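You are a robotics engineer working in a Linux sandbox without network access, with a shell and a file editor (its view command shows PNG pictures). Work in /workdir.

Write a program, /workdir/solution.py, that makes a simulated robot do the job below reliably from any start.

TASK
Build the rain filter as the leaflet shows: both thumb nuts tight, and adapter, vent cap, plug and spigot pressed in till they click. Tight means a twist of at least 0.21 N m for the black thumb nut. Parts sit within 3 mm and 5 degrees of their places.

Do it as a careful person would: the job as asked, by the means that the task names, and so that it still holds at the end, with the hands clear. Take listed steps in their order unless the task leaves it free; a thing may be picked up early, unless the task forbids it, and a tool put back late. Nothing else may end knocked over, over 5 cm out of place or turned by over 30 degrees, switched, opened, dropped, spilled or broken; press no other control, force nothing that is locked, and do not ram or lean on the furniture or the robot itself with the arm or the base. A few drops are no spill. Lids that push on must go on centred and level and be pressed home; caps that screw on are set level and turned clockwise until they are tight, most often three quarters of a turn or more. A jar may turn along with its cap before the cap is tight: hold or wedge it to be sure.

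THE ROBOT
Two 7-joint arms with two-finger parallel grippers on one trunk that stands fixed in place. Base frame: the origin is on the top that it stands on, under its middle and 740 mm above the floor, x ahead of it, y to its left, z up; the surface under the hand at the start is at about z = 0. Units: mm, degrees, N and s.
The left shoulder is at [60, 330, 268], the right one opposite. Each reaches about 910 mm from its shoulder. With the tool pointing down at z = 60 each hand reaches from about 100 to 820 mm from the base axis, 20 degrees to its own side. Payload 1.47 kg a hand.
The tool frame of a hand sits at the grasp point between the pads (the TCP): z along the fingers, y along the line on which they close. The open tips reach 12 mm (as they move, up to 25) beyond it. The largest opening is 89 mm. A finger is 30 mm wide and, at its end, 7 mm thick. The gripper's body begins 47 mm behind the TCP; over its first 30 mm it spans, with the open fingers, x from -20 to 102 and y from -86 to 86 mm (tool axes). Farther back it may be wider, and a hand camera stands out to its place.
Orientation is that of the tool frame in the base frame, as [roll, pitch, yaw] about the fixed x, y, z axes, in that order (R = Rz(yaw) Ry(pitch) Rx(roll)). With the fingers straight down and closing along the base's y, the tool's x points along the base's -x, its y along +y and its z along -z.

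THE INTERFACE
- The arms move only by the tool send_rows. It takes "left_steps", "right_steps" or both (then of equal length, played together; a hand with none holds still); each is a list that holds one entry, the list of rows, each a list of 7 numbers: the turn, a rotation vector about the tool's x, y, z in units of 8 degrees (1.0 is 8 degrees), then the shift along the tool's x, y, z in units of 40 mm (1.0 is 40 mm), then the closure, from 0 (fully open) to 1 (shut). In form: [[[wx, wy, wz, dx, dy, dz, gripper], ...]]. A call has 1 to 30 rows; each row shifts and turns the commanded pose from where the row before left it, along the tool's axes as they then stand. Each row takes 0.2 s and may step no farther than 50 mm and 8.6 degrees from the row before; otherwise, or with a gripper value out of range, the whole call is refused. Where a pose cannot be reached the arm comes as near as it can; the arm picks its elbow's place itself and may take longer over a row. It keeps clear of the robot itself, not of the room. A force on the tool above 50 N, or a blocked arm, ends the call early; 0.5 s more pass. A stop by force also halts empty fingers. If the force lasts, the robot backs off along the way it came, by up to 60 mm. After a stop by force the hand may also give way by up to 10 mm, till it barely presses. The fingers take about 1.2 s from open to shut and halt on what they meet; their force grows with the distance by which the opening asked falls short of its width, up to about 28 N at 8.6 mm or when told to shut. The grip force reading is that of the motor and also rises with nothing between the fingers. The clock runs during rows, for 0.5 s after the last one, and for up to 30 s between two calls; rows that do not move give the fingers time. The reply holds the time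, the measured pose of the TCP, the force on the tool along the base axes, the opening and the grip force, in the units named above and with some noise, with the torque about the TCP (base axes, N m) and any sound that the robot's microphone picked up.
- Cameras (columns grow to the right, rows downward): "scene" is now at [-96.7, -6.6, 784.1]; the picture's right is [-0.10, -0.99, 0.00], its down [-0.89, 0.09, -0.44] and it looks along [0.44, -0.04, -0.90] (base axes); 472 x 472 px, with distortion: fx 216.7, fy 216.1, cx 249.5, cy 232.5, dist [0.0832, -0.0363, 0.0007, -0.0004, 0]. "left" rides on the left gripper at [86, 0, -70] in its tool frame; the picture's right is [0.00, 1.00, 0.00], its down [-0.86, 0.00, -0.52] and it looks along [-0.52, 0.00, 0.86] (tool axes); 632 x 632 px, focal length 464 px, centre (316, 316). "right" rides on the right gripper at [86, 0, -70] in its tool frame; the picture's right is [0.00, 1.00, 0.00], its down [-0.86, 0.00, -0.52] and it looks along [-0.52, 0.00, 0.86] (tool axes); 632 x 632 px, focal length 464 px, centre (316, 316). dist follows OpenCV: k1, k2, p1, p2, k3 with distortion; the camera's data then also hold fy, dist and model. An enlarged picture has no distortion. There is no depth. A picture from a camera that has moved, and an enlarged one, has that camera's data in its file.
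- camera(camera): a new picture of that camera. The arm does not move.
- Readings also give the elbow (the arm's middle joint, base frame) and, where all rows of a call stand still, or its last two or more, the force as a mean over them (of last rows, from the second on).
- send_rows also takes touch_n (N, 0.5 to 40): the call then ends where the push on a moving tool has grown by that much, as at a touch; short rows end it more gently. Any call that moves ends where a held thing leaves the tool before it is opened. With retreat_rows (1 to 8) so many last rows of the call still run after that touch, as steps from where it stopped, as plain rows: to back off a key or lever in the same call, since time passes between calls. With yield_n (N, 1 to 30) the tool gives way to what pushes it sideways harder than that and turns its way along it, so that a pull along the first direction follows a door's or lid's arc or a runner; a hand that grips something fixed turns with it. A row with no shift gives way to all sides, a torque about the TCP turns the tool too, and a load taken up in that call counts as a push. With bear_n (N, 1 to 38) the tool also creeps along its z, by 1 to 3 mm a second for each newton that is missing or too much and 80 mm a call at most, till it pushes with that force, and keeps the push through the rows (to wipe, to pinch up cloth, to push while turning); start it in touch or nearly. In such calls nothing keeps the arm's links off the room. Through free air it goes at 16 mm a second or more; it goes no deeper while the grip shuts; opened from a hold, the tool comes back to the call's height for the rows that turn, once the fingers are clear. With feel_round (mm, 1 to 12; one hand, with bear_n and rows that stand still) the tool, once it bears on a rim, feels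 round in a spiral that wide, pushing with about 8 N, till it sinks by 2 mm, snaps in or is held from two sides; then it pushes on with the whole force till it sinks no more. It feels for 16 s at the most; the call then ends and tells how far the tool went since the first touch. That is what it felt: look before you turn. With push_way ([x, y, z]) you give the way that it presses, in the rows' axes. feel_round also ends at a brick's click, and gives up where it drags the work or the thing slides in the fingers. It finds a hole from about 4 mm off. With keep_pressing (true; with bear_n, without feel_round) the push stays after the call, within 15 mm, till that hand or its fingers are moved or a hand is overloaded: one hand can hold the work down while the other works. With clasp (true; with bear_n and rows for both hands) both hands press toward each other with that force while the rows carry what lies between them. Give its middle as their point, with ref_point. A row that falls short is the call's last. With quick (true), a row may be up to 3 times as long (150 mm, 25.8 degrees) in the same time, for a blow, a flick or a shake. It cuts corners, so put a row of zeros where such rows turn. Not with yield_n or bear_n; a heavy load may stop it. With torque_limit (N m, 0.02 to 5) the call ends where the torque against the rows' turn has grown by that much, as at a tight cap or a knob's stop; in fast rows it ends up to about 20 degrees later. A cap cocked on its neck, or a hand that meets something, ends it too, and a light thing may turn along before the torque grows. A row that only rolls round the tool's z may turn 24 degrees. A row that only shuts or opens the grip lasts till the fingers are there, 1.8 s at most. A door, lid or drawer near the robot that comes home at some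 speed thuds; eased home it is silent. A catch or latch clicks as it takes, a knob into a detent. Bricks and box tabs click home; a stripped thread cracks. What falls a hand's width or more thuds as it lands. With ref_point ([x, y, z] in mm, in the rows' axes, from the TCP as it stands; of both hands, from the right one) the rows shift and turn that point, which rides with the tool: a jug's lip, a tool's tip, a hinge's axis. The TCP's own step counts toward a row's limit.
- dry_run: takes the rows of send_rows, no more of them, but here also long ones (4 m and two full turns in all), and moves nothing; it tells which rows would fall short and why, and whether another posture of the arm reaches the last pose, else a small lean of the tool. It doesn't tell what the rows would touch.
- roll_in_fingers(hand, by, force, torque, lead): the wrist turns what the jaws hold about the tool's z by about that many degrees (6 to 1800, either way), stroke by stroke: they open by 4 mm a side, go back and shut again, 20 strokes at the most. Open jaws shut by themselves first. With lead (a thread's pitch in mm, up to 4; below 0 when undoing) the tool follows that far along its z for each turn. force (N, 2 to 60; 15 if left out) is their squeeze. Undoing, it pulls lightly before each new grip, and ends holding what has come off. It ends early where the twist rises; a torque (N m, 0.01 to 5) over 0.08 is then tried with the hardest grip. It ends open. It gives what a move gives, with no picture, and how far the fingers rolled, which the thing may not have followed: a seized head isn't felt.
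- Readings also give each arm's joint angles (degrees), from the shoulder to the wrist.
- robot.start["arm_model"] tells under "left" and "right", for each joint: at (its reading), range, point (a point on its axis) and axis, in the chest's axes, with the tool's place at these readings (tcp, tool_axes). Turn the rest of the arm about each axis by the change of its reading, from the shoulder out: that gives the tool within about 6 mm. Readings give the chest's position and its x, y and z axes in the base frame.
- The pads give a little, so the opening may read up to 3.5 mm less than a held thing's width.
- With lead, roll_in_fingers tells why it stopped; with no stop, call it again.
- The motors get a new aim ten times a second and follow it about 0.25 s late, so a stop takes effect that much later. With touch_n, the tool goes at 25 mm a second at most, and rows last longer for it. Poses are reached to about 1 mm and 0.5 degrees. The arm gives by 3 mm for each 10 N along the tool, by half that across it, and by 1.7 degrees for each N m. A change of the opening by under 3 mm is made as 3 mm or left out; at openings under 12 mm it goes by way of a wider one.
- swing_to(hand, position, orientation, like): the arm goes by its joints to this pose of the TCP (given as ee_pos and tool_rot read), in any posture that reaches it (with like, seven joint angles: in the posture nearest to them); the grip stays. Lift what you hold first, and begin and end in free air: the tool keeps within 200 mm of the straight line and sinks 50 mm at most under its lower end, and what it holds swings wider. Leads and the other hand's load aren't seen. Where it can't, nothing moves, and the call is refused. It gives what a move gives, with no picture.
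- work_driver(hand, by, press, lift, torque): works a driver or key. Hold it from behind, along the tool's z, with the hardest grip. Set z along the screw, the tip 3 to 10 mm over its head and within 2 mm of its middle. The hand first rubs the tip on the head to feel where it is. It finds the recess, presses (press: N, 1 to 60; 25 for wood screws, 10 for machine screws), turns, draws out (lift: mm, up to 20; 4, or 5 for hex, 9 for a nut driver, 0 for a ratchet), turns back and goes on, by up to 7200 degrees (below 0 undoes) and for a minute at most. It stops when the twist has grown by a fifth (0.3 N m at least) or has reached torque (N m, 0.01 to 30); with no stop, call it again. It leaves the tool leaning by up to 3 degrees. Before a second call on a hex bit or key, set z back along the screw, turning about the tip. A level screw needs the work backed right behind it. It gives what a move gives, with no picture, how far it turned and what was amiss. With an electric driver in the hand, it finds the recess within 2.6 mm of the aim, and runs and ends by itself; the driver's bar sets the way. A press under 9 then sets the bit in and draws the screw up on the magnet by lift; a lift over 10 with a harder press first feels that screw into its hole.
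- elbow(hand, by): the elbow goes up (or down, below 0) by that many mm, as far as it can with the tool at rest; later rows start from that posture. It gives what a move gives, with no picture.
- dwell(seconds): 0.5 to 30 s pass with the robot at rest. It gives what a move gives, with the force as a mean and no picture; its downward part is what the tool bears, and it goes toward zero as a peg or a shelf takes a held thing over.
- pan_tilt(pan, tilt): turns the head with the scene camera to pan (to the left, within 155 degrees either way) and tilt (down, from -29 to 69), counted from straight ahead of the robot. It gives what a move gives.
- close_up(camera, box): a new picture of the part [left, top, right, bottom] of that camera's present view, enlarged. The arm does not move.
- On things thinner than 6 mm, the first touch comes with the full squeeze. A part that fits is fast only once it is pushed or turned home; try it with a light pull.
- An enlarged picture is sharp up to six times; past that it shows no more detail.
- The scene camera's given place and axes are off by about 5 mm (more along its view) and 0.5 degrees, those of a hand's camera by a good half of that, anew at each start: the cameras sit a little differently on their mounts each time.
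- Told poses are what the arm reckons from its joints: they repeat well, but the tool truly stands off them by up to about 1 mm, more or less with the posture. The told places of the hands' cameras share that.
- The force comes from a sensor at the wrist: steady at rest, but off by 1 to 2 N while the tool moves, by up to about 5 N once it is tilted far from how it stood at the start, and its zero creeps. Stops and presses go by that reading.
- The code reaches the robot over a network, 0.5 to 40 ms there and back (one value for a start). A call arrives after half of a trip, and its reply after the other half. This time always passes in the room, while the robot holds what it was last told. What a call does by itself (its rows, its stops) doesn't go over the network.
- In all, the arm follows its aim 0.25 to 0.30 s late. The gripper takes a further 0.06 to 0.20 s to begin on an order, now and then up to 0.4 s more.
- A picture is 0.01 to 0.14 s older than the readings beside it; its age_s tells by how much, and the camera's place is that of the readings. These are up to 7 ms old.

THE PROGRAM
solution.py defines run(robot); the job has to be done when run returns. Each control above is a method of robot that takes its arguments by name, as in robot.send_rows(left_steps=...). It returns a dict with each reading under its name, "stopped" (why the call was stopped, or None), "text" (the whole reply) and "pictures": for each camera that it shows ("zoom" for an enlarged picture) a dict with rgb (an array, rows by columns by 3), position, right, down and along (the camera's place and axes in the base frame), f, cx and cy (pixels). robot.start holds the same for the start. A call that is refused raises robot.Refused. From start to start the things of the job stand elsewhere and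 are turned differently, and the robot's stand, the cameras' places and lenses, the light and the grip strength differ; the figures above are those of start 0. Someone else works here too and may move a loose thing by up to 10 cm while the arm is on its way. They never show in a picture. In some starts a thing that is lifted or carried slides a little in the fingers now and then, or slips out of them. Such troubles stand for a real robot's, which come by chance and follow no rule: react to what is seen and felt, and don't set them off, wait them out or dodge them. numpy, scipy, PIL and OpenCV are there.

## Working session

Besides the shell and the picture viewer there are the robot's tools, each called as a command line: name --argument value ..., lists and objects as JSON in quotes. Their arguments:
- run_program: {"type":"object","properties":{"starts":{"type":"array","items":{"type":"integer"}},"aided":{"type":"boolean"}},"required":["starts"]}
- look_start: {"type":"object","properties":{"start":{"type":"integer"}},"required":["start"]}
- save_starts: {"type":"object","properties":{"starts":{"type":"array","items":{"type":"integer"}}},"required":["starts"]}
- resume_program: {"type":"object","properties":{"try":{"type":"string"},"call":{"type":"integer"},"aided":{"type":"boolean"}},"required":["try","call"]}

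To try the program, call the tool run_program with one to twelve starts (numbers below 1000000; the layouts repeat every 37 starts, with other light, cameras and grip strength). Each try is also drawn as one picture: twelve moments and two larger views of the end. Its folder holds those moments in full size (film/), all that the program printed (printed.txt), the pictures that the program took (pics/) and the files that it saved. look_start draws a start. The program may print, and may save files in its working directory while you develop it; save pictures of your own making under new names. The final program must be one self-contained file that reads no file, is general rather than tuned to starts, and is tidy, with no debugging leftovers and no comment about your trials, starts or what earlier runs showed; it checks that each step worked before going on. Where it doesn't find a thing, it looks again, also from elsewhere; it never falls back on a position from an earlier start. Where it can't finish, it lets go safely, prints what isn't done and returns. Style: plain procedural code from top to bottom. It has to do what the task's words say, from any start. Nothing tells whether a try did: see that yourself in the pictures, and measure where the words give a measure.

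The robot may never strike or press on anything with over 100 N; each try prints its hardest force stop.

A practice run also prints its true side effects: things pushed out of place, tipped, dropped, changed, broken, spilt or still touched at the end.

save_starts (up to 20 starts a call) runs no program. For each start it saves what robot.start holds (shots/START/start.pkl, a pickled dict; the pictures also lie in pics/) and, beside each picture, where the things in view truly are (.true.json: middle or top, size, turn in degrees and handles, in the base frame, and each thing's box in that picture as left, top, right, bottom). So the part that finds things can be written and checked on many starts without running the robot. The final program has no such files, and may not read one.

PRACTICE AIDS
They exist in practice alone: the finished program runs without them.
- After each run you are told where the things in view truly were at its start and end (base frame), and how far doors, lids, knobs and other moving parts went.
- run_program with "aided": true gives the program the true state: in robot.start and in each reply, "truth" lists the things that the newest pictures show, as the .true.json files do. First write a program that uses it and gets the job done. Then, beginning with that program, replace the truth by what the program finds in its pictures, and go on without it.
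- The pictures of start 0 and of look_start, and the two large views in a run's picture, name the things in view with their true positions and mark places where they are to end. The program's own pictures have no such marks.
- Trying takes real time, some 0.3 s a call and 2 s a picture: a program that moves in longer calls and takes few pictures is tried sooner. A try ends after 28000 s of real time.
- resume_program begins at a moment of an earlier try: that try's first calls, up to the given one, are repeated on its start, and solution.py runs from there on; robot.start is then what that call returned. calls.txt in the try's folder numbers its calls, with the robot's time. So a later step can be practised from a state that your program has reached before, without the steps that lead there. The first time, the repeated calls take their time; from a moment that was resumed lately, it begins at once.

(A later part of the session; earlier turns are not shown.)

```bash
cd /workdir; cat src/e_grips.py src/f_fitting.py
```

```text
# ---------------------------------------------------------------- choosing a grip

def spins(count):
    return np.array([turn(z=360 * k / count) for k in range(count)])


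def both_ways(*leans):
    return sorted({side * lean for lean in leans for side in (-1, 1)})


def grips_at(height, span, leans, depths, sides=(0,), across=turn(), cost=0.0, upright=0.0):
    """Grips on a point of a part's axis. The tool leans about the closing line; the point lies a depth
    behind the finger tips and a little to one side of their middle."""
    return [SimpleNamespace(span=span, lean=lean, cost=cost + abs(abs(lean) - upright) / 12 + rank * 0.8 + abs(side) / 3,
                            pose=shift(z=height) @ across @ turn(x=180) @ turn(y=lean) @ shift(side, 0, depth - tip_reach(span)))
            for lean in leans for rank, depth in enumerate(depths) for side in sides]


def end_grips(low, high):
    """Grips on the two ends of a part that lies on its side."""
    return grips_at((low + high) / 2, high - low, (0,), (6, 3), SIDES, turn(x=90), cost=8)


LEANS, SIDES = both_ways(0, 12, 25, 38, 50, 65, 80, 90, 102), both_ways(0, 7)
FROM_BELOW = both_ways(115, 130, 145, 160)  # leans for a part that is upside down
STOPPER_GRIPS = grips_at(20, 26, both_ways(45, 60, 70, 80, 90, 100, 115), (8, 5, 2), upright=80)
# On the barb, with the fingers' edges just behind the spigot's shoulder, so that they can push it.
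BARB = 14.0
BARB_GRIPS = [grip for lean, depths in ((90, (8, 5)), (80, (3,)), (70, (1,)), (60, (-3,))) for side in (-1, 1)
              for grip in grips_at(23.5, BARB, (side * lean,), depths, (side * 15.3,), cost=-5, upright=90)]
# By the faces, best at the middle of the top edge; or, when it lies flat, by its two long edges.
PLATE_GRIPS = (grips_at(62, 6, both_ways(0, 12, 25, 38), (8,))
               + [grip for way, out in ((0, 26), (180, 26), (90, 34), (-90, 34)) for along in (-26, 0, 26)
                  for grip in grips_at(36, 6, both_ways(0, 45), (8,), (0,), turn(y=way) @ shift(along, 0, out), cost=6)]
               + [grip for lean, depth in ((12, -1.6), (25, -5.3)) for way in (-90, 90)
                  for grip in grips_at(36, 72, (-lean, lean), (depth,), (0,), turn(x=way), cost=12)])
GRIPS = {
    "basket": grips_at(64, 56, LEANS, (9, 4)) + grips_at(6, 49.5, FROM_BELOW, (9,)),
    "ball": grips_at(0, 36, (0,), (4,), SIDES),
    **dict.fromkeys(SLOTS, PLATE_GRIPS),
    "lid": [grip for way in (-90, 90) for grip in grips_at(16, 12, both_ways(0, 12, 25), (9, 4), across=turn(z=way))],
    **dict.fromkeys(NUTS, grips_at(10, 29.4, LEANS, (6, 3, 0), SIDES) + grips_at(6, 29.4, FROM_BELOW, (3,), SIDES) + end_grips(0, 16)),
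    "adapter": (grips_at(33, 57.8, LEANS, (11, 5)) + grips_at(33, 80.6, LEANS, (11,), across=turn(z=90), cost=3)
                + [grip for way in (0, 90) for grip in grips_at(4, 49, FROM_BELOW, (3,), SIDES, turn(z=way))]),
    "vent cap": grips_at(9, 24, LEANS, (5, 2, -1), SIDES) + grips_at(5, 24, FROM_BELOW, (2,), (-4, 4)) + end_grips(0, 19),
    "plug": STOPPER_GRIPS + grips_at(6, 26, FROM_BELOW, (3,), (-4, 4)) + end_grips(-13, 22),
    "spigot": BARB_GRIPS + STOPPER_GRIPS + end_grips(-13, 41),
}
SYMMETRY = {name: spins(2) if name in SLOTS or name == "adapter" else spins(24) for name in GRIPS}
SYMMETRY["lid"] = spins(1)
SYMMETRY["ball"] = np.array([spin @ turn(x=x, y=y) for spin in spins(24)
                             for x, y in [(0, y) for y in both_ways(0, 8, 16, 30)] + [(x, 0) for x in both_ways(10)]])
HOVER, LIFT = 60.0, 70.0


def hand_options(job, name, pose, grip, obstacles, slacks, way_out):
    """The tool poses at which this grip fits on a part at a pose, the widest safe opening for each, and their costs."""
    poses = pose @ SYMMETRY[name] @ grip.pose
    poses = poses[poses[:, 2, 2] < -0.12]
    if not len(poses):
        return poses, np.zeros(0), np.zeros(0)
    margin, opening = np.full(len(poses), -np.inf), np.zeros(len(poses))
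    floor, others = obstacles[:1], obstacles[1:]
    shut = carry_each(poses, hand_points(grip.span, 4))
    fits = np.flatnonzero((clearance(floor, shut, enough=8) > 1) & (clearance(others, shut, enough=8) > 1))
    for slack in slacks if len(fits) else []:
        wide = min(grip.span + slack, OPEN)
        points = hand_points(wide, 4)
        free = clearance(others, carry_each(poses[fits], np.vstack([points, points[::3] - (0, 0, 20), points[::3] - (0, 0, 45)])), enough=8)
        free = np.minimum(free, clearance(others, shut[fits, ::2] + way_out, enough=8))
        free = np.minimum(free, (wide - grip.span) / 2 + 1 if slack else 8)
        better = free > margin[fits] + 0.3
        margin[fits[better]], opening[fits[better]] = free[better], wide
    poses, opening, margin = (each[margin > 0.7] for each in (poses, opening, margin))
    tilt = np.degrees(np.arccos(np.clip(-poses[:, 2, 2], -1, 1)))
    lines = carry_each(poses, np.linspace((0, 0, 15), (86, 0, -100), 30))
    lines = np.hstack([lines, carry_each(poses, np.linspace((0, 0, 15), (86, 0, -70), 30)) + 2 * way_out])
    blind = clearance(others, lines, enough=8) < 2 if len(poses) else 0
    failed = sum(np.abs((poses - failure)[:, :3] * (15, 15, 15, 0.2)).max((1, 2)) < 2 for failure in job.failures)
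    return poses, opening, 8 / (margin + 0.5) + (tilt / 35) ** 2 + 5 * blind + 4 * failed


def best_option(job, hand, options, obstacles, way_out):
    """The cheapest of these options that the arm can reach and leave again, both backward and by the motions in
    way_out; or None."""
    poses, openings, costs = options
    obstacles, body = obstacles + arm_shape(job, other(hand), PARKED), skin(hand_shape(OPEN)[8:], 14)
    for first in range(0, len(poses), 48):
        order = np.argsort(costs)[first:first + 48]
        angles, arm_costs = reach(job, hand, poses[order], obstacles)
        totals = costs[order] + arm_costs + np.abs(angles[:, 6]) / 200
        found = []
        for k in np.argsort(totals)[:min(6, np.isfinite(totals).sum())]:
            if found and min(option.cost for option in found) < totals[k] + 0.5:
                break
            pose = poses[order[k]]
            backed = follow(job, hand, angles[k], [pose @ shift(z=-back) for back in (HOVER / 2, HOVER)])
            lifted = follow(job, hand, angles[k], [motion @ pose for motion in way_out])
            if backed is None or lifted is None:
                continue
            free = link_room(job.arms[hand], np.vstack([angles[k], backed, lifted]), obstacles).min()
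            passed = np.array([pose, pose @ shift(z=-HOVER), way_out[-1] @ pose, shift(z=50) @ way_out[-1] @ pose])
            if free > least_room(job) and clearance(obstacles, carry_each(passed, body), enough=5).min() > 3:
                found.append(SimpleNamespace(hand=hand, pose=pose, opening=openings[order[k]], backed=backed[-1],
                                             angles=angles[k], lifted=lifted[-1],
                                             cost=totals[k] + max(10 - free, 0) + (hand != job.working) * 0.4))
        if found:
            return min(found, key=lambda option: option.cost)
    return None


def takes_of(job, name, pose, grips=None):
    """Each grip that takes a part from a pose, the plainest first, with the best option of each hand."""
    obstacles, known = room(job, without=[name]), room(job, without=[name, "verge"])
    for grip in sorted(GRIPS[name] if grips is None else grips, key=lambda grip: grip.cost):
        options = hand_options(job, name, pose, grip, known, (22.0, 13.0, 7.0), 40 * UP)
        for hand in HANDS:
            if take := best_option(job, hand, options, obstacles, [shift(z=LIFT / 2), shift(z=LIFT)]):
                yield grip, take


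def backing(place, way, back, slant):
    """The motion that draws a part back from its place against the way in. With a slant, it swings aside as it
    comes out, and the hand rolls up a little."""
    pivot, swung = frame(place[:3, 3] + 4 * way), slant * np.sqrt(back / 17)
    return pivot @ turn(z=swung) @ turn(*-0.3 * swung * way) @ inverse(pivot) @ frame(-way * back)


def plan_put(job, hand, name, grip, goal):
    """The best option for bringing a part in this grip to a goal; or None. The spigot can be pushed home by its
    barb only; where that leaves the hand no room before the port, it goes in on a slant."""
    pushed_in = name == "spigot" and goal.seat
    if pushed_in and grip.span != BARB:
        return None
    obstacles = room(job, without=[name])
    options = hand_options(job, name, goal.pose, grip, obstacles, (12.0, 6.0), -goal.way * goal.lead / 2)
    for slant in (0, -33, 33) if pushed_in else (0,):
        way_out = [backing(goal.pose, goal.way, goal.lead * part, slant) for part in (0.3, 0.6, 1)]
        if option := best_option(job, hand, options, obstacles, way_out):
            option.slant = slant
            return option


def plan_move(job, name, takes, goal):
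    """The best of these ways to take a part that also brings it to a goal; or None."""
    best = None
    for grip, take in takes:
        if best and best.cost < grip.cost + 3.5:
            break
        put = plan_put(job, take.hand, name, grip, goal)
        if put and (not best or grip.cost + take.cost + put.cost < best.cost):
            best = SimpleNamespace(grip=grip, take=take, cost=grip.cost + take.cost + put.cost)
    return best


def plan_reach(job, name, pose, grips, slacks, way_out):
    """The best hand and grip for working on a part that stays where it is."""
    obstacles, found = room(job, without=[name]), []
    for grip in grips:
        options = hand_options(job, name, pose, grip, obstacles, slacks, way_out)
        found += [(option.cost + grip.cost, option, grip) for hand in HANDS
                  if (option := best_option(job, hand, options, obstacles, [frame(way_out)]))]
    if not found:
        raise Trouble("no hand reaches it")
    return min(found, key=lambda each: each[0])[1:]


# ---------------------------------------------------------------- fitting shapes to pictures

def picture_from(shot, eye, robot):
    """A picture with its brightness evened out, the camera's pose and the shape of the robot's parts that may be in it."""
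    rgb = cv2.GaussianBlur(shot["rgb"].astype(np.float32), (0, 0), 0.7)
    return SimpleNamespace(rgb=rgb / max(np.median(rgb[::4, ::4]), 40), eye=eye, robot=robot, f=shot["f"],
                           middle=np.array([shot["cx"], shot["cy"]]) - 0.5, size=np.array(rgb.shape[1::-1]))


def project(picture, points):
    local = (points - picture.eye[:3, 3]) @ picture.eye[:3, :3]
    return local[..., :2] / np.maximum(local[..., 2:], 1e-3) * picture.f + picture.middle


def in_picture(picture, pixels):
    return ((pixels > 3) & (pixels < picture.size - 4)).all(-1)


def sample(image, pixels):
    return cv2.remap(image, pixels.astype(np.float32), None, cv2.INTER_LINEAR, borderMode=cv2.BORDER_REPLICATE)


def visible_outline(picture, shape, hiders, step=None):
    eye = picture.eye[:3, 3]
    points, tangents = outline(shape, eye, step or max(np.linalg.norm(shape[0]["at"][:3, 3] - eye) * 5 / picture.f, 1.2))
    keep = in_picture(picture, project(picture, points))
    keep[keep] = in_sight(points[keep], eye, shape + hiders)
    return points[keep], tangents[keep]


def edge_profiles(picture, points, tangents, pose, reach):
    """How strong an edge lies at each half pixel across the outline, how the outline moves with the pose, and how
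    much each point counts: more where few others run its way."""
    pixels = project(picture, points)
    along = unit(project(picture, points + 0.1 * tangents) - pixels)
    across = along[:, ::-1] * (-1, 1)
    line = pixels[:, None] + across[:, None] * np.arange(-reach - 0.5, reach + 0.6, 0.5)[:, None]
    values = sum(sample(picture.rgb, line + k * along[:, None]) for k in (-2, 0, 2)) / 3
    strength = np.linalg.norm(values[:, 2:] - values[:, :-2], axis=2)
    ways = [np.tile(axis, (len(points), 1)) for axis in pose[:3, :3].T]
    ways += [np.cross(np.radians(axis), points - pose[:3, 3]) for axis in pose[:3, :3].T]
    slopes = np.transpose([((project(picture, points + 0.01 * way) - pixels) * across).sum(1) / 0.01 for way in ways])
    rarity = (across @ np.linalg.inv(across.T @ across + 3 * np.eye(2)) * across).sum(1)
    return strength, slopes, 0.3 + 0.7 * rarity / max(rarity.mean(), 1e-9)


def belief(strength):
    """From 0 to 1, how surely this is an edge."""
    return strength ** 2 / (strength ** 2 + 0.06 ** 2)


def rough_step(strength, slopes, counts, gone, spread):
    """By narrowing random tries, the step of the pose that puts most of the outline on edges."""
    rng, rows, reach = np.random.default_rng(0), np.arange(len(slopes)), strength.shape[1] // 2
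    mean, scatter = np.zeros(6), np.diag(spread ** 2)
    ridges = belief(strength) * (strength >= ndimage.maximum_filter1d(strength, 3))
    for blur in (5, 3.5, 2.5, 2):
        near = ndimage.gaussian_filter1d(ndimage.maximum_filter1d(ridges, int(blur) * 2 - 1), blur / 2)
        near[:, [0, -1]] = near.mean()
        tries = np.vstack([mean, rng.multivariate_normal(mean, scatter, 900)])
        hits = near[rows, np.clip(np.rint(2 * tries @ slopes.T).astype(int) + reach, 0, 2 * reach)]
        best = tries[np.argsort(0.012 * (((gone + tries) / spread) ** 2).sum(1) - hits @ counts / len(counts))[:40]]
        mean, scatter = best[0], np.cov(best.T)
    return mean


def nearest_edges(strength):
    """For each profile, the offset of the edge that counts and the belief in it."""
    reach, rows = strength.shape[1] // 2, np.arange(len(strength))
    offsets = np.arange(1 - reach, reach) / 2
    before, here, after = strength[:, :-2], strength[:, 1:-1], strength[:, 2:]
    ridges = here * (here >= before) * (here > after)
    best = (ridges * np.exp(-(offsets / reach * 3) ** 2)).argmax(1)
    a, b, c = before[rows, best], here[rows, best], after[rows, best]
    return offsets[best] + np.clip(0.25 * (a - c) / np.minimum(a - 2 * b + c, -1e-9), -0.3, 0.3), belief(ridges[rows, best])


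def fit(sights, pose, spread, search=12):
    """The pose, within about spread of this one, at which a shape's outline lies on the edges in pictures, and the
    share of the outline that does. Each sight is a picture, the shape and what else may hide it."""
    spread, gone, share = np.array(spread, float), np.zeros(6), 0.0
    for reach in ([search] if search else []) + [3, 2, 2]:
        if reach > 2:
            traced, outlines = pose, [(picture, *visible_outline(picture, placed(shape, pose), hiders)) for picture, shape, hiders in sights]
        since = pose @ inverse(traced)
        profiles = [edge_profiles(picture, carry(since, points), tangents @ since[:3, :3].T, pose, reach)
                    for picture, points, tangents in outlines if len(points)]
        if sum(len(profile[0]) for profile in profiles) < 10:
            return pose, 0.0
        strength, slopes, counts = (np.concatenate(part) for part in zip(*profiles))
        if reach > 3:
            step = rough_step(strength, slopes, counts, gone, spread)
        else:
            (offsets, sure), step = nearest_edges(strength), np.zeros(6)
            for k in range(8):
                weight = counts * sure / (1 + ((offsets - slopes @ step) / (reach * 0.3)) ** 2) * min(0.5, 60 / len(sure))
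                step = np.linalg.solve((slopes.T * weight) @ slopes + np.diag(spread ** -2.0), (slopes.T * weight) @ offsets - gone / spread ** 2)
            share = np.mean(counts * sure * np.exp(-((offsets - slopes @ step) / 1.2) ** 2))
        pose, gone = nudged(pose, step), gone + step
    return pose, share


def edge_images(picture):
    """For eight directions, how much more each place has an edge that runs that way than any other; at half size."""
    small = cv2.resize(picture.rgb, None, fx=0.5, fy=0.5, interpolation=cv2.INTER_AREA)
    across, down = np.gradient(small, axis=(1, 0))
    ways = np.array([belief(np.linalg.norm(down * float(np.cos(a)) - across * float(np.sin(a)), axis=2) / 2)
                     for a in np.arange(8) * np.pi / 8])
    blur = max(1.3, 1.2 * picture.f / picture.eye[2, 3])
    return [cv2.GaussianBlur(way, (0, 0), blur) * blur for way in ways - ways.mean(0)]


def sweep(pictures, shape, poses, xs, ys, step, from_above=False):
    """Each pose shifted over the bench to where most of the shape's outline lies on edges, with a score for it."""
    offsets = np.stack(np.meshgrid(xs, ys, [0]), -1).reshape(-1, 1, 3)
    scores = np.zeros((len(poses), len(offsets)))
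    for picture in pictures:
        edges = np.array(edge_images(picture))
        for row, pose in zip(scores, poses):
            solids, eye = placed(shape, pose), pose[:3, 3] + 900 * UP if from_above else picture.eye[:3, 3]
            points, tangents = outline(solids, eye, step)
            seen = in_sight(points, eye, solids)
            along = (project(picture, points + tangents) - project(picture, points))[seen]
            way = np.rint(np.arctan2(along[:, 1], along[:, 0]) / np.pi * 8).astype(int) % 8
            pixels = project(picture, offsets + points[seen])
            cells = np.clip(pixels / 2, 0, picture.size // 2 - 1).astype(int)
            row += (edges[way, cells[..., 1], cells[..., 0]] * in_picture(picture, pixels)).mean(1)
    return [(frame(offsets[row.argmax(), 0]) @ pose, row.max()) for row, pose in zip(scores, poses)]
```

```bash
cd /workdir; cat src/g_finding.py src/h_looking.py
```

```text
# ---------------------------------------------------------------- finding things in pictures

# Round which place, seen from the housing, and how far along x and y each big thing is looked for.
SURROUNDINGS = {"lid": (shift(150, 0, STAND_TOP), (60, 100)), "rack": (shift(90, 270), (100, 80)),
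                "board": (shift(60, -280), (100, 80)), "leaflet": (shift(260), (100, 200))}
FLOORS = np.array([0.0, 8.0, FLOOR, STAND_TOP, STAND_TOP + 5, RIM + 5])
# Red over green and green over blue as logarithms; then how much it counts to be brighter than the bench.
GREEN, BLACK, WHITE = (-0.5, 0.45, 0), (0, -0.03, -1), (0.02, 0, 1)
COLOURS = {"ball": (0.71, 0.78, 0), "basket": GREEN, "lid": (-0.04, -0.06, 0),
           "coarse screen": (0.25, 0.95, 0), "fine screen": (-0.35, -0.45, 0), "weir plate": (0.03, 0, -0.5),
           "plug": (0.96, 0.08, 0), "spigot": GREEN, "first nut": BLACK, "second nut": BLACK,
           "adapter": WHITE, "vent cap": WHITE}
SKINS = {name: skin(SHAPES[name], 8 if name == "lid" else 4) for name in COLOURS}
SKINS.update({name: SKINS[name][distance(SHAPES[name][1:], SKINS[name]) > 1] for name in SLOTS})
MIDDLES = {name: (points.min(0) + points.max(0)) / 2 for name, points in SKINS.items()}
SQUAT = (*NUTS, "vent cap")  # these look much the same however they lie
SURE, LIKELY = 0.45, 0.27


def resting(name, tipped, count, span=360):
    """A part on the bench at the origin, tipped in one way and turned in several."""
    points = carry(tipped, SKINS[name])
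    low, high = points.min(0), points.max(0)
    return [turn(z=span * k / count) @ shift(*-(low + high)[:2] / 2, -low[2]) @ tipped for k in range(count)]


UPRIGHT, UPSIDE_DOWN, LYING = turn(), turn(x=180), turn(y=90)
REST_WAYS = {"basket": [(UPRIGHT, 1), (turn(y=87), 24), (UPSIDE_DOWN, 1)], "ball": [(UPRIGHT, 1)], "lid": [(UPRIGHT, 60)],
             "adapter": [(UPRIGHT, 15, 180), (UPSIDE_DOWN, 15, 180), (LYING, 24), (turn(x=90), 24)],
             "vent cap": [(UPRIGHT, 1), (turn(y=30), 8), (LYING, 24), (UPSIDE_DOWN, 1)],
             "plug": [(LYING, 18), (UPSIDE_DOWN, 1)], "spigot": [(LYING, 24), (UPRIGHT, 1)],
             **{name: [(UPRIGHT, 1), (UPSIDE_DOWN, 1), (LYING, 18)] for name in NUTS},
             **{name: [(turn(x=90), 30), (UPRIGHT, 15, 180), (LYING, 30), (UPSIDE_DOWN, 15, 180)] for name in SLOTS}}
RESTS = {name: [resting(name, *way) for way in ways] for name, ways in REST_WAYS.items()}


def likeness(rgb, name):
    """From 0 to 1, how well these colours suit a part."""
    red, blue, bright = COLOURS[name]
    logs = np.log(rgb + 0.08)
    off = np.hypot(logs[..., 0] - logs[..., 1] - red, logs[..., 1] - logs[..., 2] - blue) / (0.16 + 0.27 * np.hypot(red, blue))
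    tone = bright * (logs.mean(-1) + 0.2)
    return np.exp(-off ** 2 / 2 - off ** 4 / 6) * (1 / (1 + np.exp(-4 * tone)) if bright else 1)


def whiteness(rgb):
    return np.log(rgb.min(-1) + 0.08)


def place_of(job, name):
    """Where a part belongs."""
    return job.places[SEATS[name][0]] @ SEATS[name][1]


def hiders(job, picture, *names):
    """The shape of all else that may hide these things in a picture."""
    held = placed(SHAPES[job.held.name], tool(job, job.working) @ job.held.pose) if job.held and job.held.name not in names else []
    return picture.robot + held + room(job, without=[*names, *ZONES])[len(BENCH):]


def shown(job, picture, name, points):
    """Which of these points near a thing the picture shows."""
    return in_picture(picture, project(picture, points)) & in_sight(points, picture.eye[:3, 3], hiders(job, picture, name))


def match(job, name, pictures, pose, spread, axes=None):
    """Fit a part near a pose, with the spread along the base's or the given axes; give the pose and, from 0 to 1,
    how well its edges and colour agree with the pictures."""
    middle = frame(carry(pose, MIDDLES[name]), axes)
    own = inverse(middle) @ pose
    sights = [(picture, placed(SHAPES[name], own), hiders(job, picture, name)) for picture in pictures]
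    scale = max(picture.f / np.linalg.norm(picture.eye[:3, 3] - middle[:3, 3]) for picture in pictures)
    middle, share = fit(sights, middle, spread, int(np.clip(2.5 * max(spread[:3]) * scale, 6, 40)))
    if len(sights) > 1:
        share = np.mean([fit([sight], middle, (0.6, 0.6, 0.6, 0.01, 0.01, 0.01), 0)[1] for sight in sights])
    pose, colours = middle @ own, []
    for picture, shape, others in sights:
        points = carry(pose, SKINS[name])
        points = points[in_picture(picture, project(picture, points))]
        points = points[in_sight(points, picture.eye[:3, 3], placed(shape, middle) + others)]
        colours += list(likeness(sample(picture.rgb, project(picture, points)[None])[0], name)) if len(points) else []
    return pose, share * np.sqrt(np.mean(sorted(colours)[len(colours) // 3:])) if len(colours) > 10 else 0.0


def stands_out(pictures, place):
    """From 0 to 1, how much whiter than its surroundings a small thing at this place is."""
    ring = loop(1, 1, 1, 0.4)[0] @ np.eye(2, 3)
    inner, outer = (np.mean([np.median(whiteness(sample(picture.rgb, project(picture, place + radius * ring)[None])))
                             for picture in pictures]) for radius in (5, 21))
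    return np.clip((inner - outer) / 0.3, 0, 1)


def match_resting(job, name, pictures, pose):
    """Fit a part as it rests there, or tilted or raised if that agrees clearly better. To float or to sink costs."""
    level = match(job, name, pictures, pose, (3, 3, 0.2, 0.3, 0.3, 6))
    if level[1] < 0.1:
        return level[0], 0.0
    loose = match(job, name, pictures, pose, (3, 3, 3, 8, 8, 8))
    loose = match(job, name, pictures, loose[0], (1.5, 1.5, 1.5, 8, 8, 8))
    about, found = room(job, without=[name, "verge"]), []
    for (pose, score), loss in ((level, 0.0), (loose, 0.12 if name in SLOTS else 0.05)):
        middle = carry(pose, MIDDLES[name])
        score *= stands_out(pictures, middle + 7 * UP) if name == "vent cap" else 1
        gap = clearance(about, carry(pose, SKINS[name]))
        loss += max(0.04 * (gap - 2), -0.1 * (gap + 1.5), 0)
        found.append((pose, score - loss - (distance(about, middle) < 0)))
    return max(found, key=lambda each: each[1])


def lone_patches(image, narrow, long):
    """How much each place of an image stands out against most of a ring round it."""
    inner, outer = (cv2.GaussianBlur(image, (0, 0), narrow * part) for part in (0.2, 0.08))
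    ring = np.rint(loop(*[long * 0.68] * 3, long * 0.4)[0]).astype(int)
    return inner - np.sort([np.roll(outer, way, (0, 1)) for way in ring], axis=0)[-4]


def blob_image(picture, name, size):
    """How much each place, at half size, looks like a patch of the part's colour and size, or like its dark hole."""
    rgb, scale = picture.rgb[::2, ::2], picture.f / picture.eye[2, 3] / 2
    if name == "adapter":
        return lone_patches(likeness(rgb, NUTS[0]), 41 * scale, 41 * scale)
    if name == "vent cap":
        return lone_patches(ndimage.grey_opening(whiteness(rgb), int(11 * scale) + 1), 24 * scale, 24 * scale)
    blob = lone_patches(likeness(rgb, name), size[:2].min() * scale, size[:2].max() * scale)
    return blob + 2 * lone_patches(-whiteness(rgb), 9 * scale, 9 * scale) if name in NUTS else blob


def likely_spots(job, name, pictures):
    """Places on the bench or on things where the part may rest, the likeliest first."""
    size = np.ptp(carry(RESTS[name][0][0], SKINS[name]), axis=0)
    blobs, spots, height = [blob_image(picture, name, size) for picture in pictures], [], size[2] * 0.6
    for picture, blob in zip(pictures, blobs):
        rows, columns = np.nonzero((blob == ndimage.maximum_filter(blob, 9)) & (blob > 0.02))
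        best = np.argsort(-blob[rows, columns])[:40]
        rays = np.c_[(2 * np.c_[columns, rows][best] - picture.middle) / picture.f, np.ones(len(best))] @ picture.eye[:3, :3].T
        spots += [picture.eye[:3, 3] + rays * (floor + height - picture.eye[2, 3]) / rays[:, 2:] for floor in FLOORS]
    spots, about = np.vstack(spots), room(job, without=[name, "verge"])
    flat = [solid for solid in about if solid["half"][:2].min() > 20 and solid["at"][2, 2] > 0.99 and not solid["wall"]]
    spots = spots[(np.abs(spots[:, 0] - 290) < 350) & (distance(about, spots) > 3) & (distance(flat, spots - (height - 1) * UP) > 0)
                  & (distance(flat, spots - (height + 1) * UP) < 0)]
    if not len(spots):
        return []
    seen = np.array([shown(job, picture, name, spots) for picture in pictures])
    values = np.array([sample(blob, project(picture, spots)[None] / 2)[0] for picture, blob in zip(pictures, blobs)]) * seen
    chosen = []
    for k in np.argsort(-values.sum(0) / (seen.sum(0) + 0.7)):
        if seen[:, k].any() and all(np.linalg.norm((spots[k] - spots[j]) * (1, 1, 3)) > 20 for j in chosen):
            chosen.append(k)
    return [spots[k] - height * UP for k in chosen[:6]]


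def best_pictures(job, name, pictures, pose):
    """The three nearest pictures that show much of a part at this pose."""
    points = carry(pose, SKINS[name][::7])
    points = points[points[:, 2] >= np.median(points[:, 2])]
    good = [picture for picture in pictures if shown(job, picture, name, points).mean() > 0.4]
    return sorted(good, key=lambda picture: np.linalg.norm(picture.eye[:3, 3] - pose[:3, 3]))[:3]


def settled(name, pose):
    """A pose that is nearly upright or lying, and nearly on a floor, made exactly so."""
    tilt = np.degrees(np.arccos(np.clip(pose[2, 2], -1, 1)))
    off = tilt - 90 * np.rint(tilt / 90)
    middle = frame(carry(pose, MIDDLES[name]))
    level = middle @ turn(*unit(np.cross(pose[:3, 2], UP)) * off) @ inverse(middle) @ pose
    sink = min(FLOORS - carry(level, SKINS[name])[:, 2].min(), key=abs)
    return shift(z=sink) @ level if abs(off) < 6 and abs(sink) < 3 else pose


def agreement(picture, layers, seen, spread):
    """For each set of rim points, points a step along the rim and skin points: how much of the rim lies on edges,
    how much of the skin has the right colour, and how much of either is seen."""
    pixels = project(picture, spread).reshape(len(spread), 3, -1, 2)
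    along = pixels[:, 1] - pixels[:, 0]
    way = np.rint(np.arctan2(along[..., 1], along[..., 0]) / np.pi * 8).astype(int) % 8
    rim, _, patch = np.clip(pixels / 2, 0, picture.size // 2 - 1).astype(int).transpose(1, 3, 0, 2)
    rim_seen, _, patch_seen = seen.reshape(len(spread), 3, -1).transpose(1, 0, 2)
    return np.mean([layers[way, rim[1], rim[0]] * rim_seen, layers[8, patch[1], patch[0]] * patch_seen, rim_seen, patch_seen], axis=2)


def tumbled(job, name, pictures, spot):
    """By narrowing random tries, the poses near a spot, leaning in any way, that best suit the colours and edges there."""
    rng, size = job.chance, np.ptp(SKINS[name], axis=0).max()
    rims, tangents = outline(SHAPES[name], 900 * UP, 2)
    rim, patch = rng.choice(len(rims), 50), rng.choice(len(SKINS[name]), 50)
    points = np.vstack([rims[rim], rims[rim] + tangents[rim], SKINS[name][patch]]) - MIDDLES[name]
    step, corner = size / 12, spot - np.array([1.25, 1.25, 0.7]) * size
    grid = corner + step * (np.indices((30, 30, 30)).reshape(3, -1).T + 0.5)
    gaps, seen = distance(room(job, without=[name, "verge"]), grid), [shown(job, picture, name, grid) for picture in pictures]
    colours = [likeness(picture.rgb[::2, ::2], name) for picture in pictures]
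    images = [[*edge_images(picture) * ndimage.maximum_filter(colour, 7), colour] for picture, colour in zip(pictures, colours)]
    turns = Rotation.random(15000, random_state=rng)
    places = spot + rng.uniform((-1, -1, 0), (1, 1, 1.6), (len(turns), 3)) * size / 2
    for scatter in np.geomspace(1, 0.1, 14):
        spread, sums = (points @ turns.as_matrix().transpose(0, 2, 1) + places[:, None]).astype(np.float32), 0
        cells = np.clip((spread - corner) / step, 0, 29).astype(int) @ (900, 30, 1)
        for picture, layers, visible in zip(pictures, images, seen):
            blur = size * scatter * picture.f / np.linalg.norm(picture.eye[:3, 3] - spot) / 40
            sums += agreement(picture, np.array([cv2.GaussianBlur(layer, (0, 0), blur) for layer in layers]), visible[cells], spread)
        edges, colour = sums[:2] / (sums[2:] + 0.2 * len(pictures))
        sunk = np.maximum(-gaps[cells].min(1) - step / 2 - 6 * scatter, 0)
        order, chosen = np.argsort(sunk / 50 - (edges * np.hypot(1, blur / 1.5) + 0.1) * colour), []
        while len(order) and len(chosen) < 100 * scatter:
            chosen.append(order[0])
            order = order[np.linalg.norm(spread[order, :6] - spread[order[0], :6], axis=2).max(1) > size * (0.1 + 0.15 * scatter)]
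        poses = [frame(places[k], turns[k].as_matrix()) @ frame(-MIDDLES[name]) for k in chosen]
        parents = np.resize(chosen, 5000)
        noise = rng.normal(0, scatter, (len(parents), 6)) * (np.arange(len(parents)) >= len(chosen))[:, None]
        places, turns = places[parents] + size / 10 * noise[:, :3], Rotation.from_rotvec(0.25 * noise[:, 3:]) * turns[parents]
    return poses


def guesses(job, name, pictures, before):
    """Groups of poses that a part may have, the likeliest first; each pose with what it gains for being expected."""
    if before is not None:
        yield [(settled(name, before), 0.1)]
    if name in SLOTS:
        yield [(job.places["rack"] @ shift(0, y, 8), 0.15) for y in (-42, 0, 42)]
    if name in job.last_seen:
        yield [(place_of(job, name), 0.0)]
    spots = likely_spots(job, name, pictures)
    if before is not None:
        points = carry(before, SKINS[name])
        spots.insert(0, np.array([*points.mean(0)[:2], FLOORS[np.abs(FLOORS - points[:, 2].min()).argmin()]]))
    steps = np.linspace(-0.4, 0.4, 29) * np.ptp(SKINS[name], axis=0).max().clip(max=100)
    for some, tries in ((spots[:1], 24), (spots[1:2], 12), (spots[2:], 4)):
        for spot in some[:2] if name in job.last_seen and name != "ball" else []:
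            showing = [picture for picture in pictures if in_picture(picture, project(picture, spot))]
            if len(showing) > 2:
                yield [(settled(name, pose), -0.05) for pose in tumbled(job, name, showing[:4], spot)]
        for rank, rests in enumerate(RESTS[name]):
            for spot in some:
                showing = best_pictures(job, name, pictures, frame(spot) @ rests[0])
                swept = sweep(showing, SHAPES[name], [frame(spot) @ rest for rest in rests], steps, steps, 4)
                swept = sorted(swept, key=lambda found: -found[1])[:tries if name in SQUAT else 4]
                yield [(pose, -0.05 * bool(rank)) for pose, score in swept]


def rate(job, name, pictures, pose, gain):
    """A part fitted near a guessed pose, with its score."""
    showing = best_pictures(job, name, pictures, pose)
    pose, score = match_resting(job, name, showing, pose) if showing else (pose, 0.0)
    score -= 0.12 * sum(np.linalg.norm(miss - pose[:3, 3]) < 12 for miss in job.misses[name])
    score -= 0.1 * (len(showing) == 1 and gain <= 0)
    return SimpleNamespace(pose=pose, gain=gain, score=score, worth=score + gain)


def find_part(job, name, pictures, least=LIKELY):
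    """Note where the pictures show a part resting; tell whether they do."""
    best, plain = None, 0.15 * (name == "vent cap")  # many things resemble the plain cap
    for group in guesses(job, name, pictures, job.places.pop(name, None)):
        for found in (rate(job, name, pictures, *guess) for guess in group):
            enough = least + plain if found.gain <= 0 else least - 0.1 * (name in SLOTS)
            if found.score > enough and (not best or found.worth > best.worth):
                best = found
        if best and best.worth > SURE + plain:
            break
    if best and (name in SQUAT or name in SLOTS):
        flipped = settled(name, best.pose @ shift(*2 * MIDDLES[name]) @ UPSIDE_DOWN)
        best = max(best, rate(job, name, pictures, flipped, max(best.gain - 0.07, -0.05)), key=lambda found: found.worth)
    job.score = best.worth if best else 0
    if best:
        job.places[name] = best.pose
    return bool(best)


def find_fixture(job, name, pictures, middle, reach):
    """Note where, within reach of a place, the outline of a big thing lies on the pictures' edges; tell whether it does."""
    swept = sweep(pictures, SHAPES[name], [middle @ turn(z=angle) for angle in range(-20, 21, 4)],
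                  *(np.arange(-far, far + 1, 6) for far in reach), 14, from_above=True)
    sights = [(picture, SHAPES[name], hiders(job, picture, name)) for picture in pictures]
    pose, share = fit(sights, max(swept, key=lambda found: found[1])[0], (5, 5, 0.1, 0.01, 0.01, 2))
    job.score = share
    if share > 0.3:
        job.places[name] = pose
    return share > 0.3


# ---------------------------------------------------------------- looking about

def camera_pose(shot):
    return frame(shot["position"], np.transpose([shot["right"], shot["down"], shot["along"]]))


def snap(job):
    return call(job, "camera", camera=job.working)["pictures"][job.working]


def look(job):
    """A picture by the working hand's camera."""
    hand = job.working
    links = [ball(radius, frame(place)) for side, arm in job.arms.items()
             for link, radius, place in zip(arm["ball_link"], arm["ball_radius"], link_balls(arm, posture(job, side))[0]) if link < 4]
    return picture_from(snap(job), tool(job, hand) @ job.mounts[hand], placed(finger_shape(width(job, hand)), tool(job, hand)) + links)


def calibrate(job):
    """Correct the working camera's place on its hand by where the finger tips show at three openings."""
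    hand, sights = job.working, []
    for opening in (15, 50, OPEN):
        set_grip(job, opening)
        sights.append((picture_from(snap(job), job.mounts[hand], []), pad_shape(width(job, hand)), finger_shape(width(job, hand))[1::4]))
    rough = fit(sights, frame(), (3, 3, 4, 0.3, 0.3, 0.3), 36)[0]
    pose, share = max((fit(sights, shift(*rough[:2, 3], along), (2, 2, 2, 0.3, 0.3, 0.3), 16) for along in range(-15, 16, 3)),
                      key=lambda found: found[1])
    if share > 0.42:
        job.mounts[hand] = inverse(pose) @ job.mounts[hand]
        job.calibrated.add(hand)


def view(job, target, far, hands=HANDS, tilt=0.0, bearing=0.0):
    """Bring a camera to look at a point, from above or tilted toward a bearing if it can; give its picture in a list."""
    wanted = (turn(z=bearing) @ turn(y=tilt))[:3, 2]
    ways = [turn()] + [spin @ turn(y=lean) for lean in (15, 30, 45) for spin in spins(8)]
    aims = np.array([frame(target) @ way @ spin @ turn(x=180) @ shift(z=-far) for way in ways for spin in spins(8)])
    options = []
    for hand in hands:
        poses = aims @ inverse(job.mounts[hand] @ turn(x=10))
        obstacles = room(job) + arm_shape(job, other(hand), PARKED)
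        angles, costs = reach(job, hand, poses, obstacles)
        costs += (np.degrees(np.arccos(np.clip(-aims[:, :3, 2] @ wanted, -1, 1))) / 12) ** 2 + (hand != job.working) * 2
        costs += np.abs((angles - posture(job, hand)) * JOINT_WEIGHT).max(1) / 40
        costs[clearance(obstacles, carry_each(poses, hand_points(OPEN, 10))) < 20] = np.inf
        options += [(costs[k], hand, angles[k]) for k in np.argsort(costs)[:3] if np.isfinite(costs[k])]
    for cost, hand, angles in sorted(options, key=lambda option: option[0]):
        try:
            work_with(job, hand)
            travel(job, angles)
        except Trouble as trouble:
            print("trying another view:", trouble)
            continue
        if hand not in job.calibrated:
            calibrate(job)
        set_grip(job, OPEN)
        return [look(job)]
    return []


def view_bench(job, tilt=0.0, bearing=0.0):
    """Pictures of the bench all round the housing."""
    spots = [(x * way, y, 0) for y, way in ((210, 1), (-50, -1), (-320, 1)) for x in (195, 0, -195)]
    return [picture for spot in spots
            for picture in view(job, carry(job.places["housing"] @ shift(35), spot), 400, tilt=tilt, bearing=bearing)]


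def survey(job):
    """Find the housing, what stands round it and the parts."""
    job.places["anything"], pictures = frame(), []
    for ahead in (330, 430, 230):
        for hand, side in (("right", -1), ("left", 1)):
            for y in (450, 150):
                pictures += view(job, (ahead, side * y, 0), 560, [hand])
        if "housing" in job.places or find_fixture(job, "housing", pictures, shift(290), (120, 600)):
            if all(name in job.places or find_fixture(job, name, pictures, job.places["housing"] @ middle, reach)
                   for name, (middle, reach) in SURROUNDINGS.items()):
                break
    else:
        raise Trouble("the housing and the things round it were not found")
    del job.places["anything"]
    job.places.update(stand=shift(z=-STAND_TOP) @ job.places["lid"], neighbours=job.places["housing"], verge=job.places["housing"])
    pictures = view_bench(job)
    for name in COLOURS:
        if name != "lid":
            find_part(job, name, pictures)


def search(job, name):
    """Look for a part from all sides of where it was last, then all over the bench and round the likeliest spots.
    At first only a good match counts."""
    def found_round(spot, least):
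        pictures = [picture for tilt, bearing in ((0, 0), (33, 180), (33, 60), (33, -60))
                    for picture in view(job, spot * (1, 1, 0), 330, tilt=tilt, bearing=bearing)]
        return pictures and find_part(job, name, pictures, least)

    if name in job.last_seen and found_round(job.last_seen[name], 0.38):
        return
    for tilt, bearing, least in ((0, 0, 0.33), (30, 90, LIKELY), (30, -90, LIKELY)):
        if pictures := view_bench(job, tilt, bearing):
            spots = likely_spots(job, name, pictures)[:2]
            if find_part(job, name, pictures, least + 0.05) or any(found_round(spot, least) for spot in spots):
                return
    raise Trouble("it is nowhere to be seen")
```

```bash
cd /workdir; sed -n 1,260p src/i_steps.py
```

```text
# ---------------------------------------------------------------- taking and placing a part

BALL_DROP, STANDOFF = 19.0, 7.0
PUT_TRIES = 4


def seat_of(job, name):
    """The goal at which a part is let go in its place. The ball drops the last bit into its ring."""
    depth, lead = SEATS[name][2:]
    pose = place_of(job, name) @ shift(z=BALL_DROP * (name == "ball"))
    return SimpleNamespace(pose=pose, way=-pose[:3, 2], depth=depth, lead=lead, seat=True)


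def change(name, before, after):
    """How far a part's middle has moved between two poses, and by how many degrees it has turned."""
    return (np.linalg.norm(carry(after, MIDDLES[name]) - carry(before, MIDDLES[name])),
            np.linalg.norm(turn_of(inverse(before) @ after)) * (name != "ball"))


def approach(job, option):
    """Bring a hand, opened as far as needed, to where it hovers before a pose."""
    work_with(job, option.hand)
    if width(job, option.hand) > option.opening + 3:
        set_grip(job, option.opening)
    job.tried = option.pose
    travel(job, option.backed)
    job.way_back = option.pose @ shift(z=-HOVER)
    set_grip(job, option.opening)


def withdraw(job):
    """Back the hand straight out of its work."""
    job.way_back = tool(job, job.working) @ shift(z=-HOVER)
    glide(job, job.way_back)


def forget(job, name, place):
    job.places.pop(name, None)
    job.last_seen[name] = place


def check_place(job, name, pictures):
    """Look again at a part that is about to be taken; it has to be about where it was."""
    before = job.places[name]
    if not best_pictures(job, name, pictures, before):
        return
    if not find_part(job, name, pictures):
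        job.misses[name].append(before[:3, 3])
        forget(job, name, before[:3, 3])
        raise Trouble("it is not where it was")
    moved, turned = change(name, before, job.places[name])
    if moved > 5 or turned > 8:
        raise Trouble("it lies otherwise than it seemed to")


def holding(job):
    return abs(width(job, job.working) - job.held.span) < 3.5


def take(job, name, plan):
    """Pick a part up."""
    hand, grip, pictures = plan.take.hand, plan.grip, []
    approach(job, plan.take)
    job.places[name] = plan.take.pose @ inverse(grip.pose)
    for back in (HOVER, 25):
        glide(job, job.places[name] @ grip.pose @ shift(z=-back), 0.7)
        pictures.append(look(job))
        check_place(job, name, pictures)
    aim = job.places[name] @ grip.pose
    glide(job, aim @ shift(z=-25), 0.4)
    if feel_toward(job, aim) > 3.5:
        raise Trouble("the fingers met something on the way to it")
    set_grip(job, grip.span - 9)
    if abs(width(job, hand) - grip.span) > 3.5:
        set_grip(job, plan.take.opening)
        job.misses[name].append(job.places[name][:3, 3])
        raise Trouble("the fingers did not close on it")
    at = tool(job, hand)
    centred = at @ frame((inverse(at) @ aim)[:3, 3] * (1, 0, 1)) @ inverse(grip.pose)
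    ahead = unit(np.cross(at[:3, 1], UP))
    axes = np.transpose([ahead, at[:3, 1], np.cross(ahead, at[:3, 1])])
    pose, score = match(job, name, [look(job)], centred, (1.5, 0.1, 0.3, 0.1, 1.5, 0.1), axes)
    pose = pose if score > LIKELY else centred
    job.held = SimpleNamespace(name=name, span=grip.span, pose=inverse(at) @ pose, home=pose, tries=0)
    forget(job, name, at[:3, 3])
    job.way_back = shift(z=LIFT) @ at
    glide(job, job.way_back)


def check_hold(job, picture):
    """See whether the held part has slid down or swung in the fingers, and note where it now sits."""
    held, at = job.held, tool(job, job.working)
    if not holding(job):
        raise Trouble("it has left the fingers")
    before, pad = at @ held.pose, at @ shift(z=tip_reach(held.span) - 8)
    down = -unit(UP - at[2, 1] * at[:3, 1])
    pose, score = match(job, held.name, [picture], before, (0.2, 0.25, 0.2, 0.15, 0.3, 0.15), at[:3, :3])
    slides = [(slide, 0) for slide in (0, 3, 6, 9, 12, 15)]
    swings = [(slide, lean) for slide in (-3, 3, 9) for lean in both_ways(6, 12, 20)]
    for changes in (slides, swings):
        for slide, lean in changes if score < (0.7 if changes is slides else SURE) else []:
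            start = frame(down * slide) @ pad @ turn(y=lean) @ inverse(pad) @ before
            slid, slid_score = match(job, held.name, [picture], start, (1, 0.25, 1, 0.15, 2, 0.15), at[:3, :3])
            if slid_score - 0.08 > max(score, LIKELY):
                pose, score = slid, slid_score - 0.08
    pose = pose if score > LIKELY else before
    held.pose = inverse(at) @ pose
    moved, turned = change(held.name, before, pose)
    job.score = np.round([score, moved, turned], 2)
    if moved > 3 or turned > 4:
        raise Trouble("it has slid in the fingers")


def check_housing(job, picture):
    """Fit the housing, with all that is in it, to a close picture. Their noted places follow by a part of the
    difference; give the rest, which holds for the hand that took the picture."""
    names, housing = ["housing", *job.seated], job.places["housing"]
    near = frame(picture.eye[:3, 3] + picture.eye[:3, 2] * 150)
    shape = [solid for name in names for solid in placed(SHAPES[name], inverse(near) @ job.places[name])]
    pose, share = fit([(picture, shape, hiders(job, picture, *names))], near, (0.8, 0.8, 0.25, 0.05, 0.05, 0.15), 12)
    job.score = share
    difference = pose @ inverse(near) if share > 0.25 else frame()
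    off = inverse(housing) @ difference @ housing
    followed = housing @ shift(*off[:2, 3] / 4) @ turn(z=turn_of(off)[2] / 4) @ inverse(housing)
    job.places.update({name: followed @ job.places[name] for name in names})
    return difference @ inverse(followed)


def insert(job, goal, end):
    """Move the held part slowly to where it rests, with the tool at end; where it meets a rim, feel for the way in."""
    name = job.held.name
    deep = 1.8 if name in NUTS and goal.seat else max(3.5, goal.depth / 5)
    for side in (0, 1.2, -1.2, 2.4, -2.4, 3.6, -3.6) if name in SLOTS else ():
        aside = frame(goal.pose[:3, 0] * side) @ end
        glide(job, frame(-goal.way * (goal.depth + STANDOFF)) @ aside, 0.5)
        if feel_toward(job, frame(-goal.way * (goal.depth - 10)) @ aside, 3.0, 1.8) < 2:
            end = aside
            break
    beyond = 0 if name == "ball" and goal.seat else 4
    short = feel_toward(job, frame(goal.way * beyond) @ end) - beyond
    if short > deep and goal.seat and name not in SLOTS and holding(job):
        send(job, [STILL] * 3, bear_n=8, feel_round=3, push_way=(tool(job, job.working)[:3, :3].T @ goal.way).tolist())
        short = (end - tool(job, job.working))[:3, 3] @ goal.way
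    return short < deep


def put(job, goal):
    """Bring the held part to a goal, push it home there if it can click, and let go."""
    held, hand = job.held, job.working
    held.tries += 1
    option = plan_put(job, hand, held.name, held_grip(job), goal)
    if not option:
        held.tries += PUT_TRIES
        raise Trouble("this grip does not suit its place")
    place, job.tried = option.pose @ held.pose, option.pose
    spin = inverse(goal.pose) @ place
    travel(job, option.lifted)

    def tool_at(back):
        return backing(place, goal.way, back, option.slant) @ place @ inverse(held.pose)

    job.way_back = tool_at(goal.lead)
    for back in (goal.lead, goal.depth + STANDOFF):
        glide(job, tool_at(back), 0.7)
        picture = look(job)
        check_hold(job, picture)
        if goal.seat:
            place = check_housing(job, picture) @ seat_of(job, held.name).pose @ spin
    glide(job, tool_at(goal.depth + STANDOFF), 0.4)
    unloaded = force_at_rest(job)
    for back in (12, 8, 5, 2) if option.slant else ():
        if feel_toward(job, tool_at(back), 10.0, 2.0) > 2.5:
            raise Trouble("it does not go in")
    arrived, pushed = insert(job, goal, tool_at(0)), goal.seat and held.name in PRESSES
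    if arrived and pushed:
        push_home(job, goal.way, unloaded, 8.0 if held.name == "spigot" else 4.0)
    ease(job, unloaded - goal.way * 3 * pushed)
    if not holding(job):
        raise Trouble("it has left the fingers")
    if not (job.clicked and pushed or arrived and not (pushed and held.name == "spigot")):
        raise Trouble("it does not go in")
    set_grip(job, option.opening)
    job.held, job.places[held.name] = None, place_of(job, held.name) @ spin if goal.seat else place
    job.seated += [held.name] if goal.seat else []
    withdraw(job)


def held_grip(job):
    return SimpleNamespace(pose=inverse(job.held.pose), span=job.held.span)


def resting_goal(name, pose):
    depth = 25 if name in SLOTS else 8
    return SimpleNamespace(pose=pose, way=-UP, depth=depth, lead=depth + 30, seat=False)


def as_it_is(name, pose, rise=0.0):
    """Ways for a part to rest on the bench, or hang just over it, tipped as it is at a pose."""
    return [shift(z=rise) @ rest for rest in resting(name, frame(axes=pose[:3, :3]), 6)]


def free_places(job, name, ways):
    """Goals on the bench, with room round them and not far from the housing, where a part can be set down in these ways."""
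    spots = carry(job.places["housing"], [(x, y, 0) for x in range(-160, 241, 20) for y in range(-400, 361, 20)])
    spots = spots[distance(room(job, without=[name])[len(BENCH):], spots + 10 * UP) > np.ptp(SKINS[name], axis=0).max() / 2 + 35]
    chosen = []
    for spot in sorted(spots, key=lambda spot: np.linalg.norm(spot - (330, 0, 0))):
        if all(np.linalg.norm(spot - earlier) > 90 for earlier in chosen):
            chosen.append(spot)
    return [resting_goal(name, frame(spot) @ rest) for spot in chosen[:4]
            for rests in ways for rest in rests[::max(len(rests) // 5, 1)]]


def plan_fetch(job, name):
    """The next move that gets a part toward its seat: which part to take and how, and where to set it down if not
    in the seat. It may first have to lie better, or a neighbour may have to go."""
    seat = seat_of(job, name)
    if plan := plan_move(job, name, takes_of(job, name, job.places[name]), seat):
        return name, plan, None
    takes = list(takes_of(job, name, job.places[name]))
    goals = free_places(job, name, RESTS[name]) if takes else []
    suiting = [grip for grip in GRIPS[name] if any(plan_put(job, hand, name, grip, seat) for hand in HANDS)]
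    for goal in goals:
        if plan_move(job, name, takes_of(job, name, goal.pose, suiting), seat) and (plan := plan_move(job, name, takes, goal)):
            return name, plan, goal
    gaps = {near: clearance(placed(SHAPES[near], job.places[near]), carry(job.places[name], SKINS[name]), enough=50)
            for near in SEATS if near in job.places and near not in (name, "lid", *job.seated)}
    for near in sorted((near for near in gaps if gaps[near] < 50), key=gaps.get):
        its_takes = list(takes_of(job, near, job.places[near]))
        for goal in free_places(job, near, [as_it_is(near, job.places[near])]):
            if plan := plan_move(job, near, its_takes, goal):
                return near, plan, goal
    for goal in job.chance.permutation(goals):
        if plan := plan_move(job, name, takes, goal):
            return name, plan, goal
    forget(job, name, job.places[name][:3, 3])
    raise Trouble("no hand can take it")


def fell_into_seat(job, name):
    """Tell whether a part is found lying in its seat, and note it if so."""
    seat = place_of(job, name)
    moved, turned = min((change(name, job.places[name], seat @ spin) for spin in SYMMETRY[name]), key=sum)
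    if moved < 3 and turned < 9:
        job.places[name] = seat
        job.seated.append(name)
    return name in job.seated


def fetch(job, name):
    """Get a part into a hand, in a grip that suits its seat."""
    for attempt in range(4):
        if name not in job.places:
            search(job, name)
            if fell_into_seat(job, name):
                return
        part, plan, better_place = plan_fetch(job, name)
        take(job, part, plan)
```

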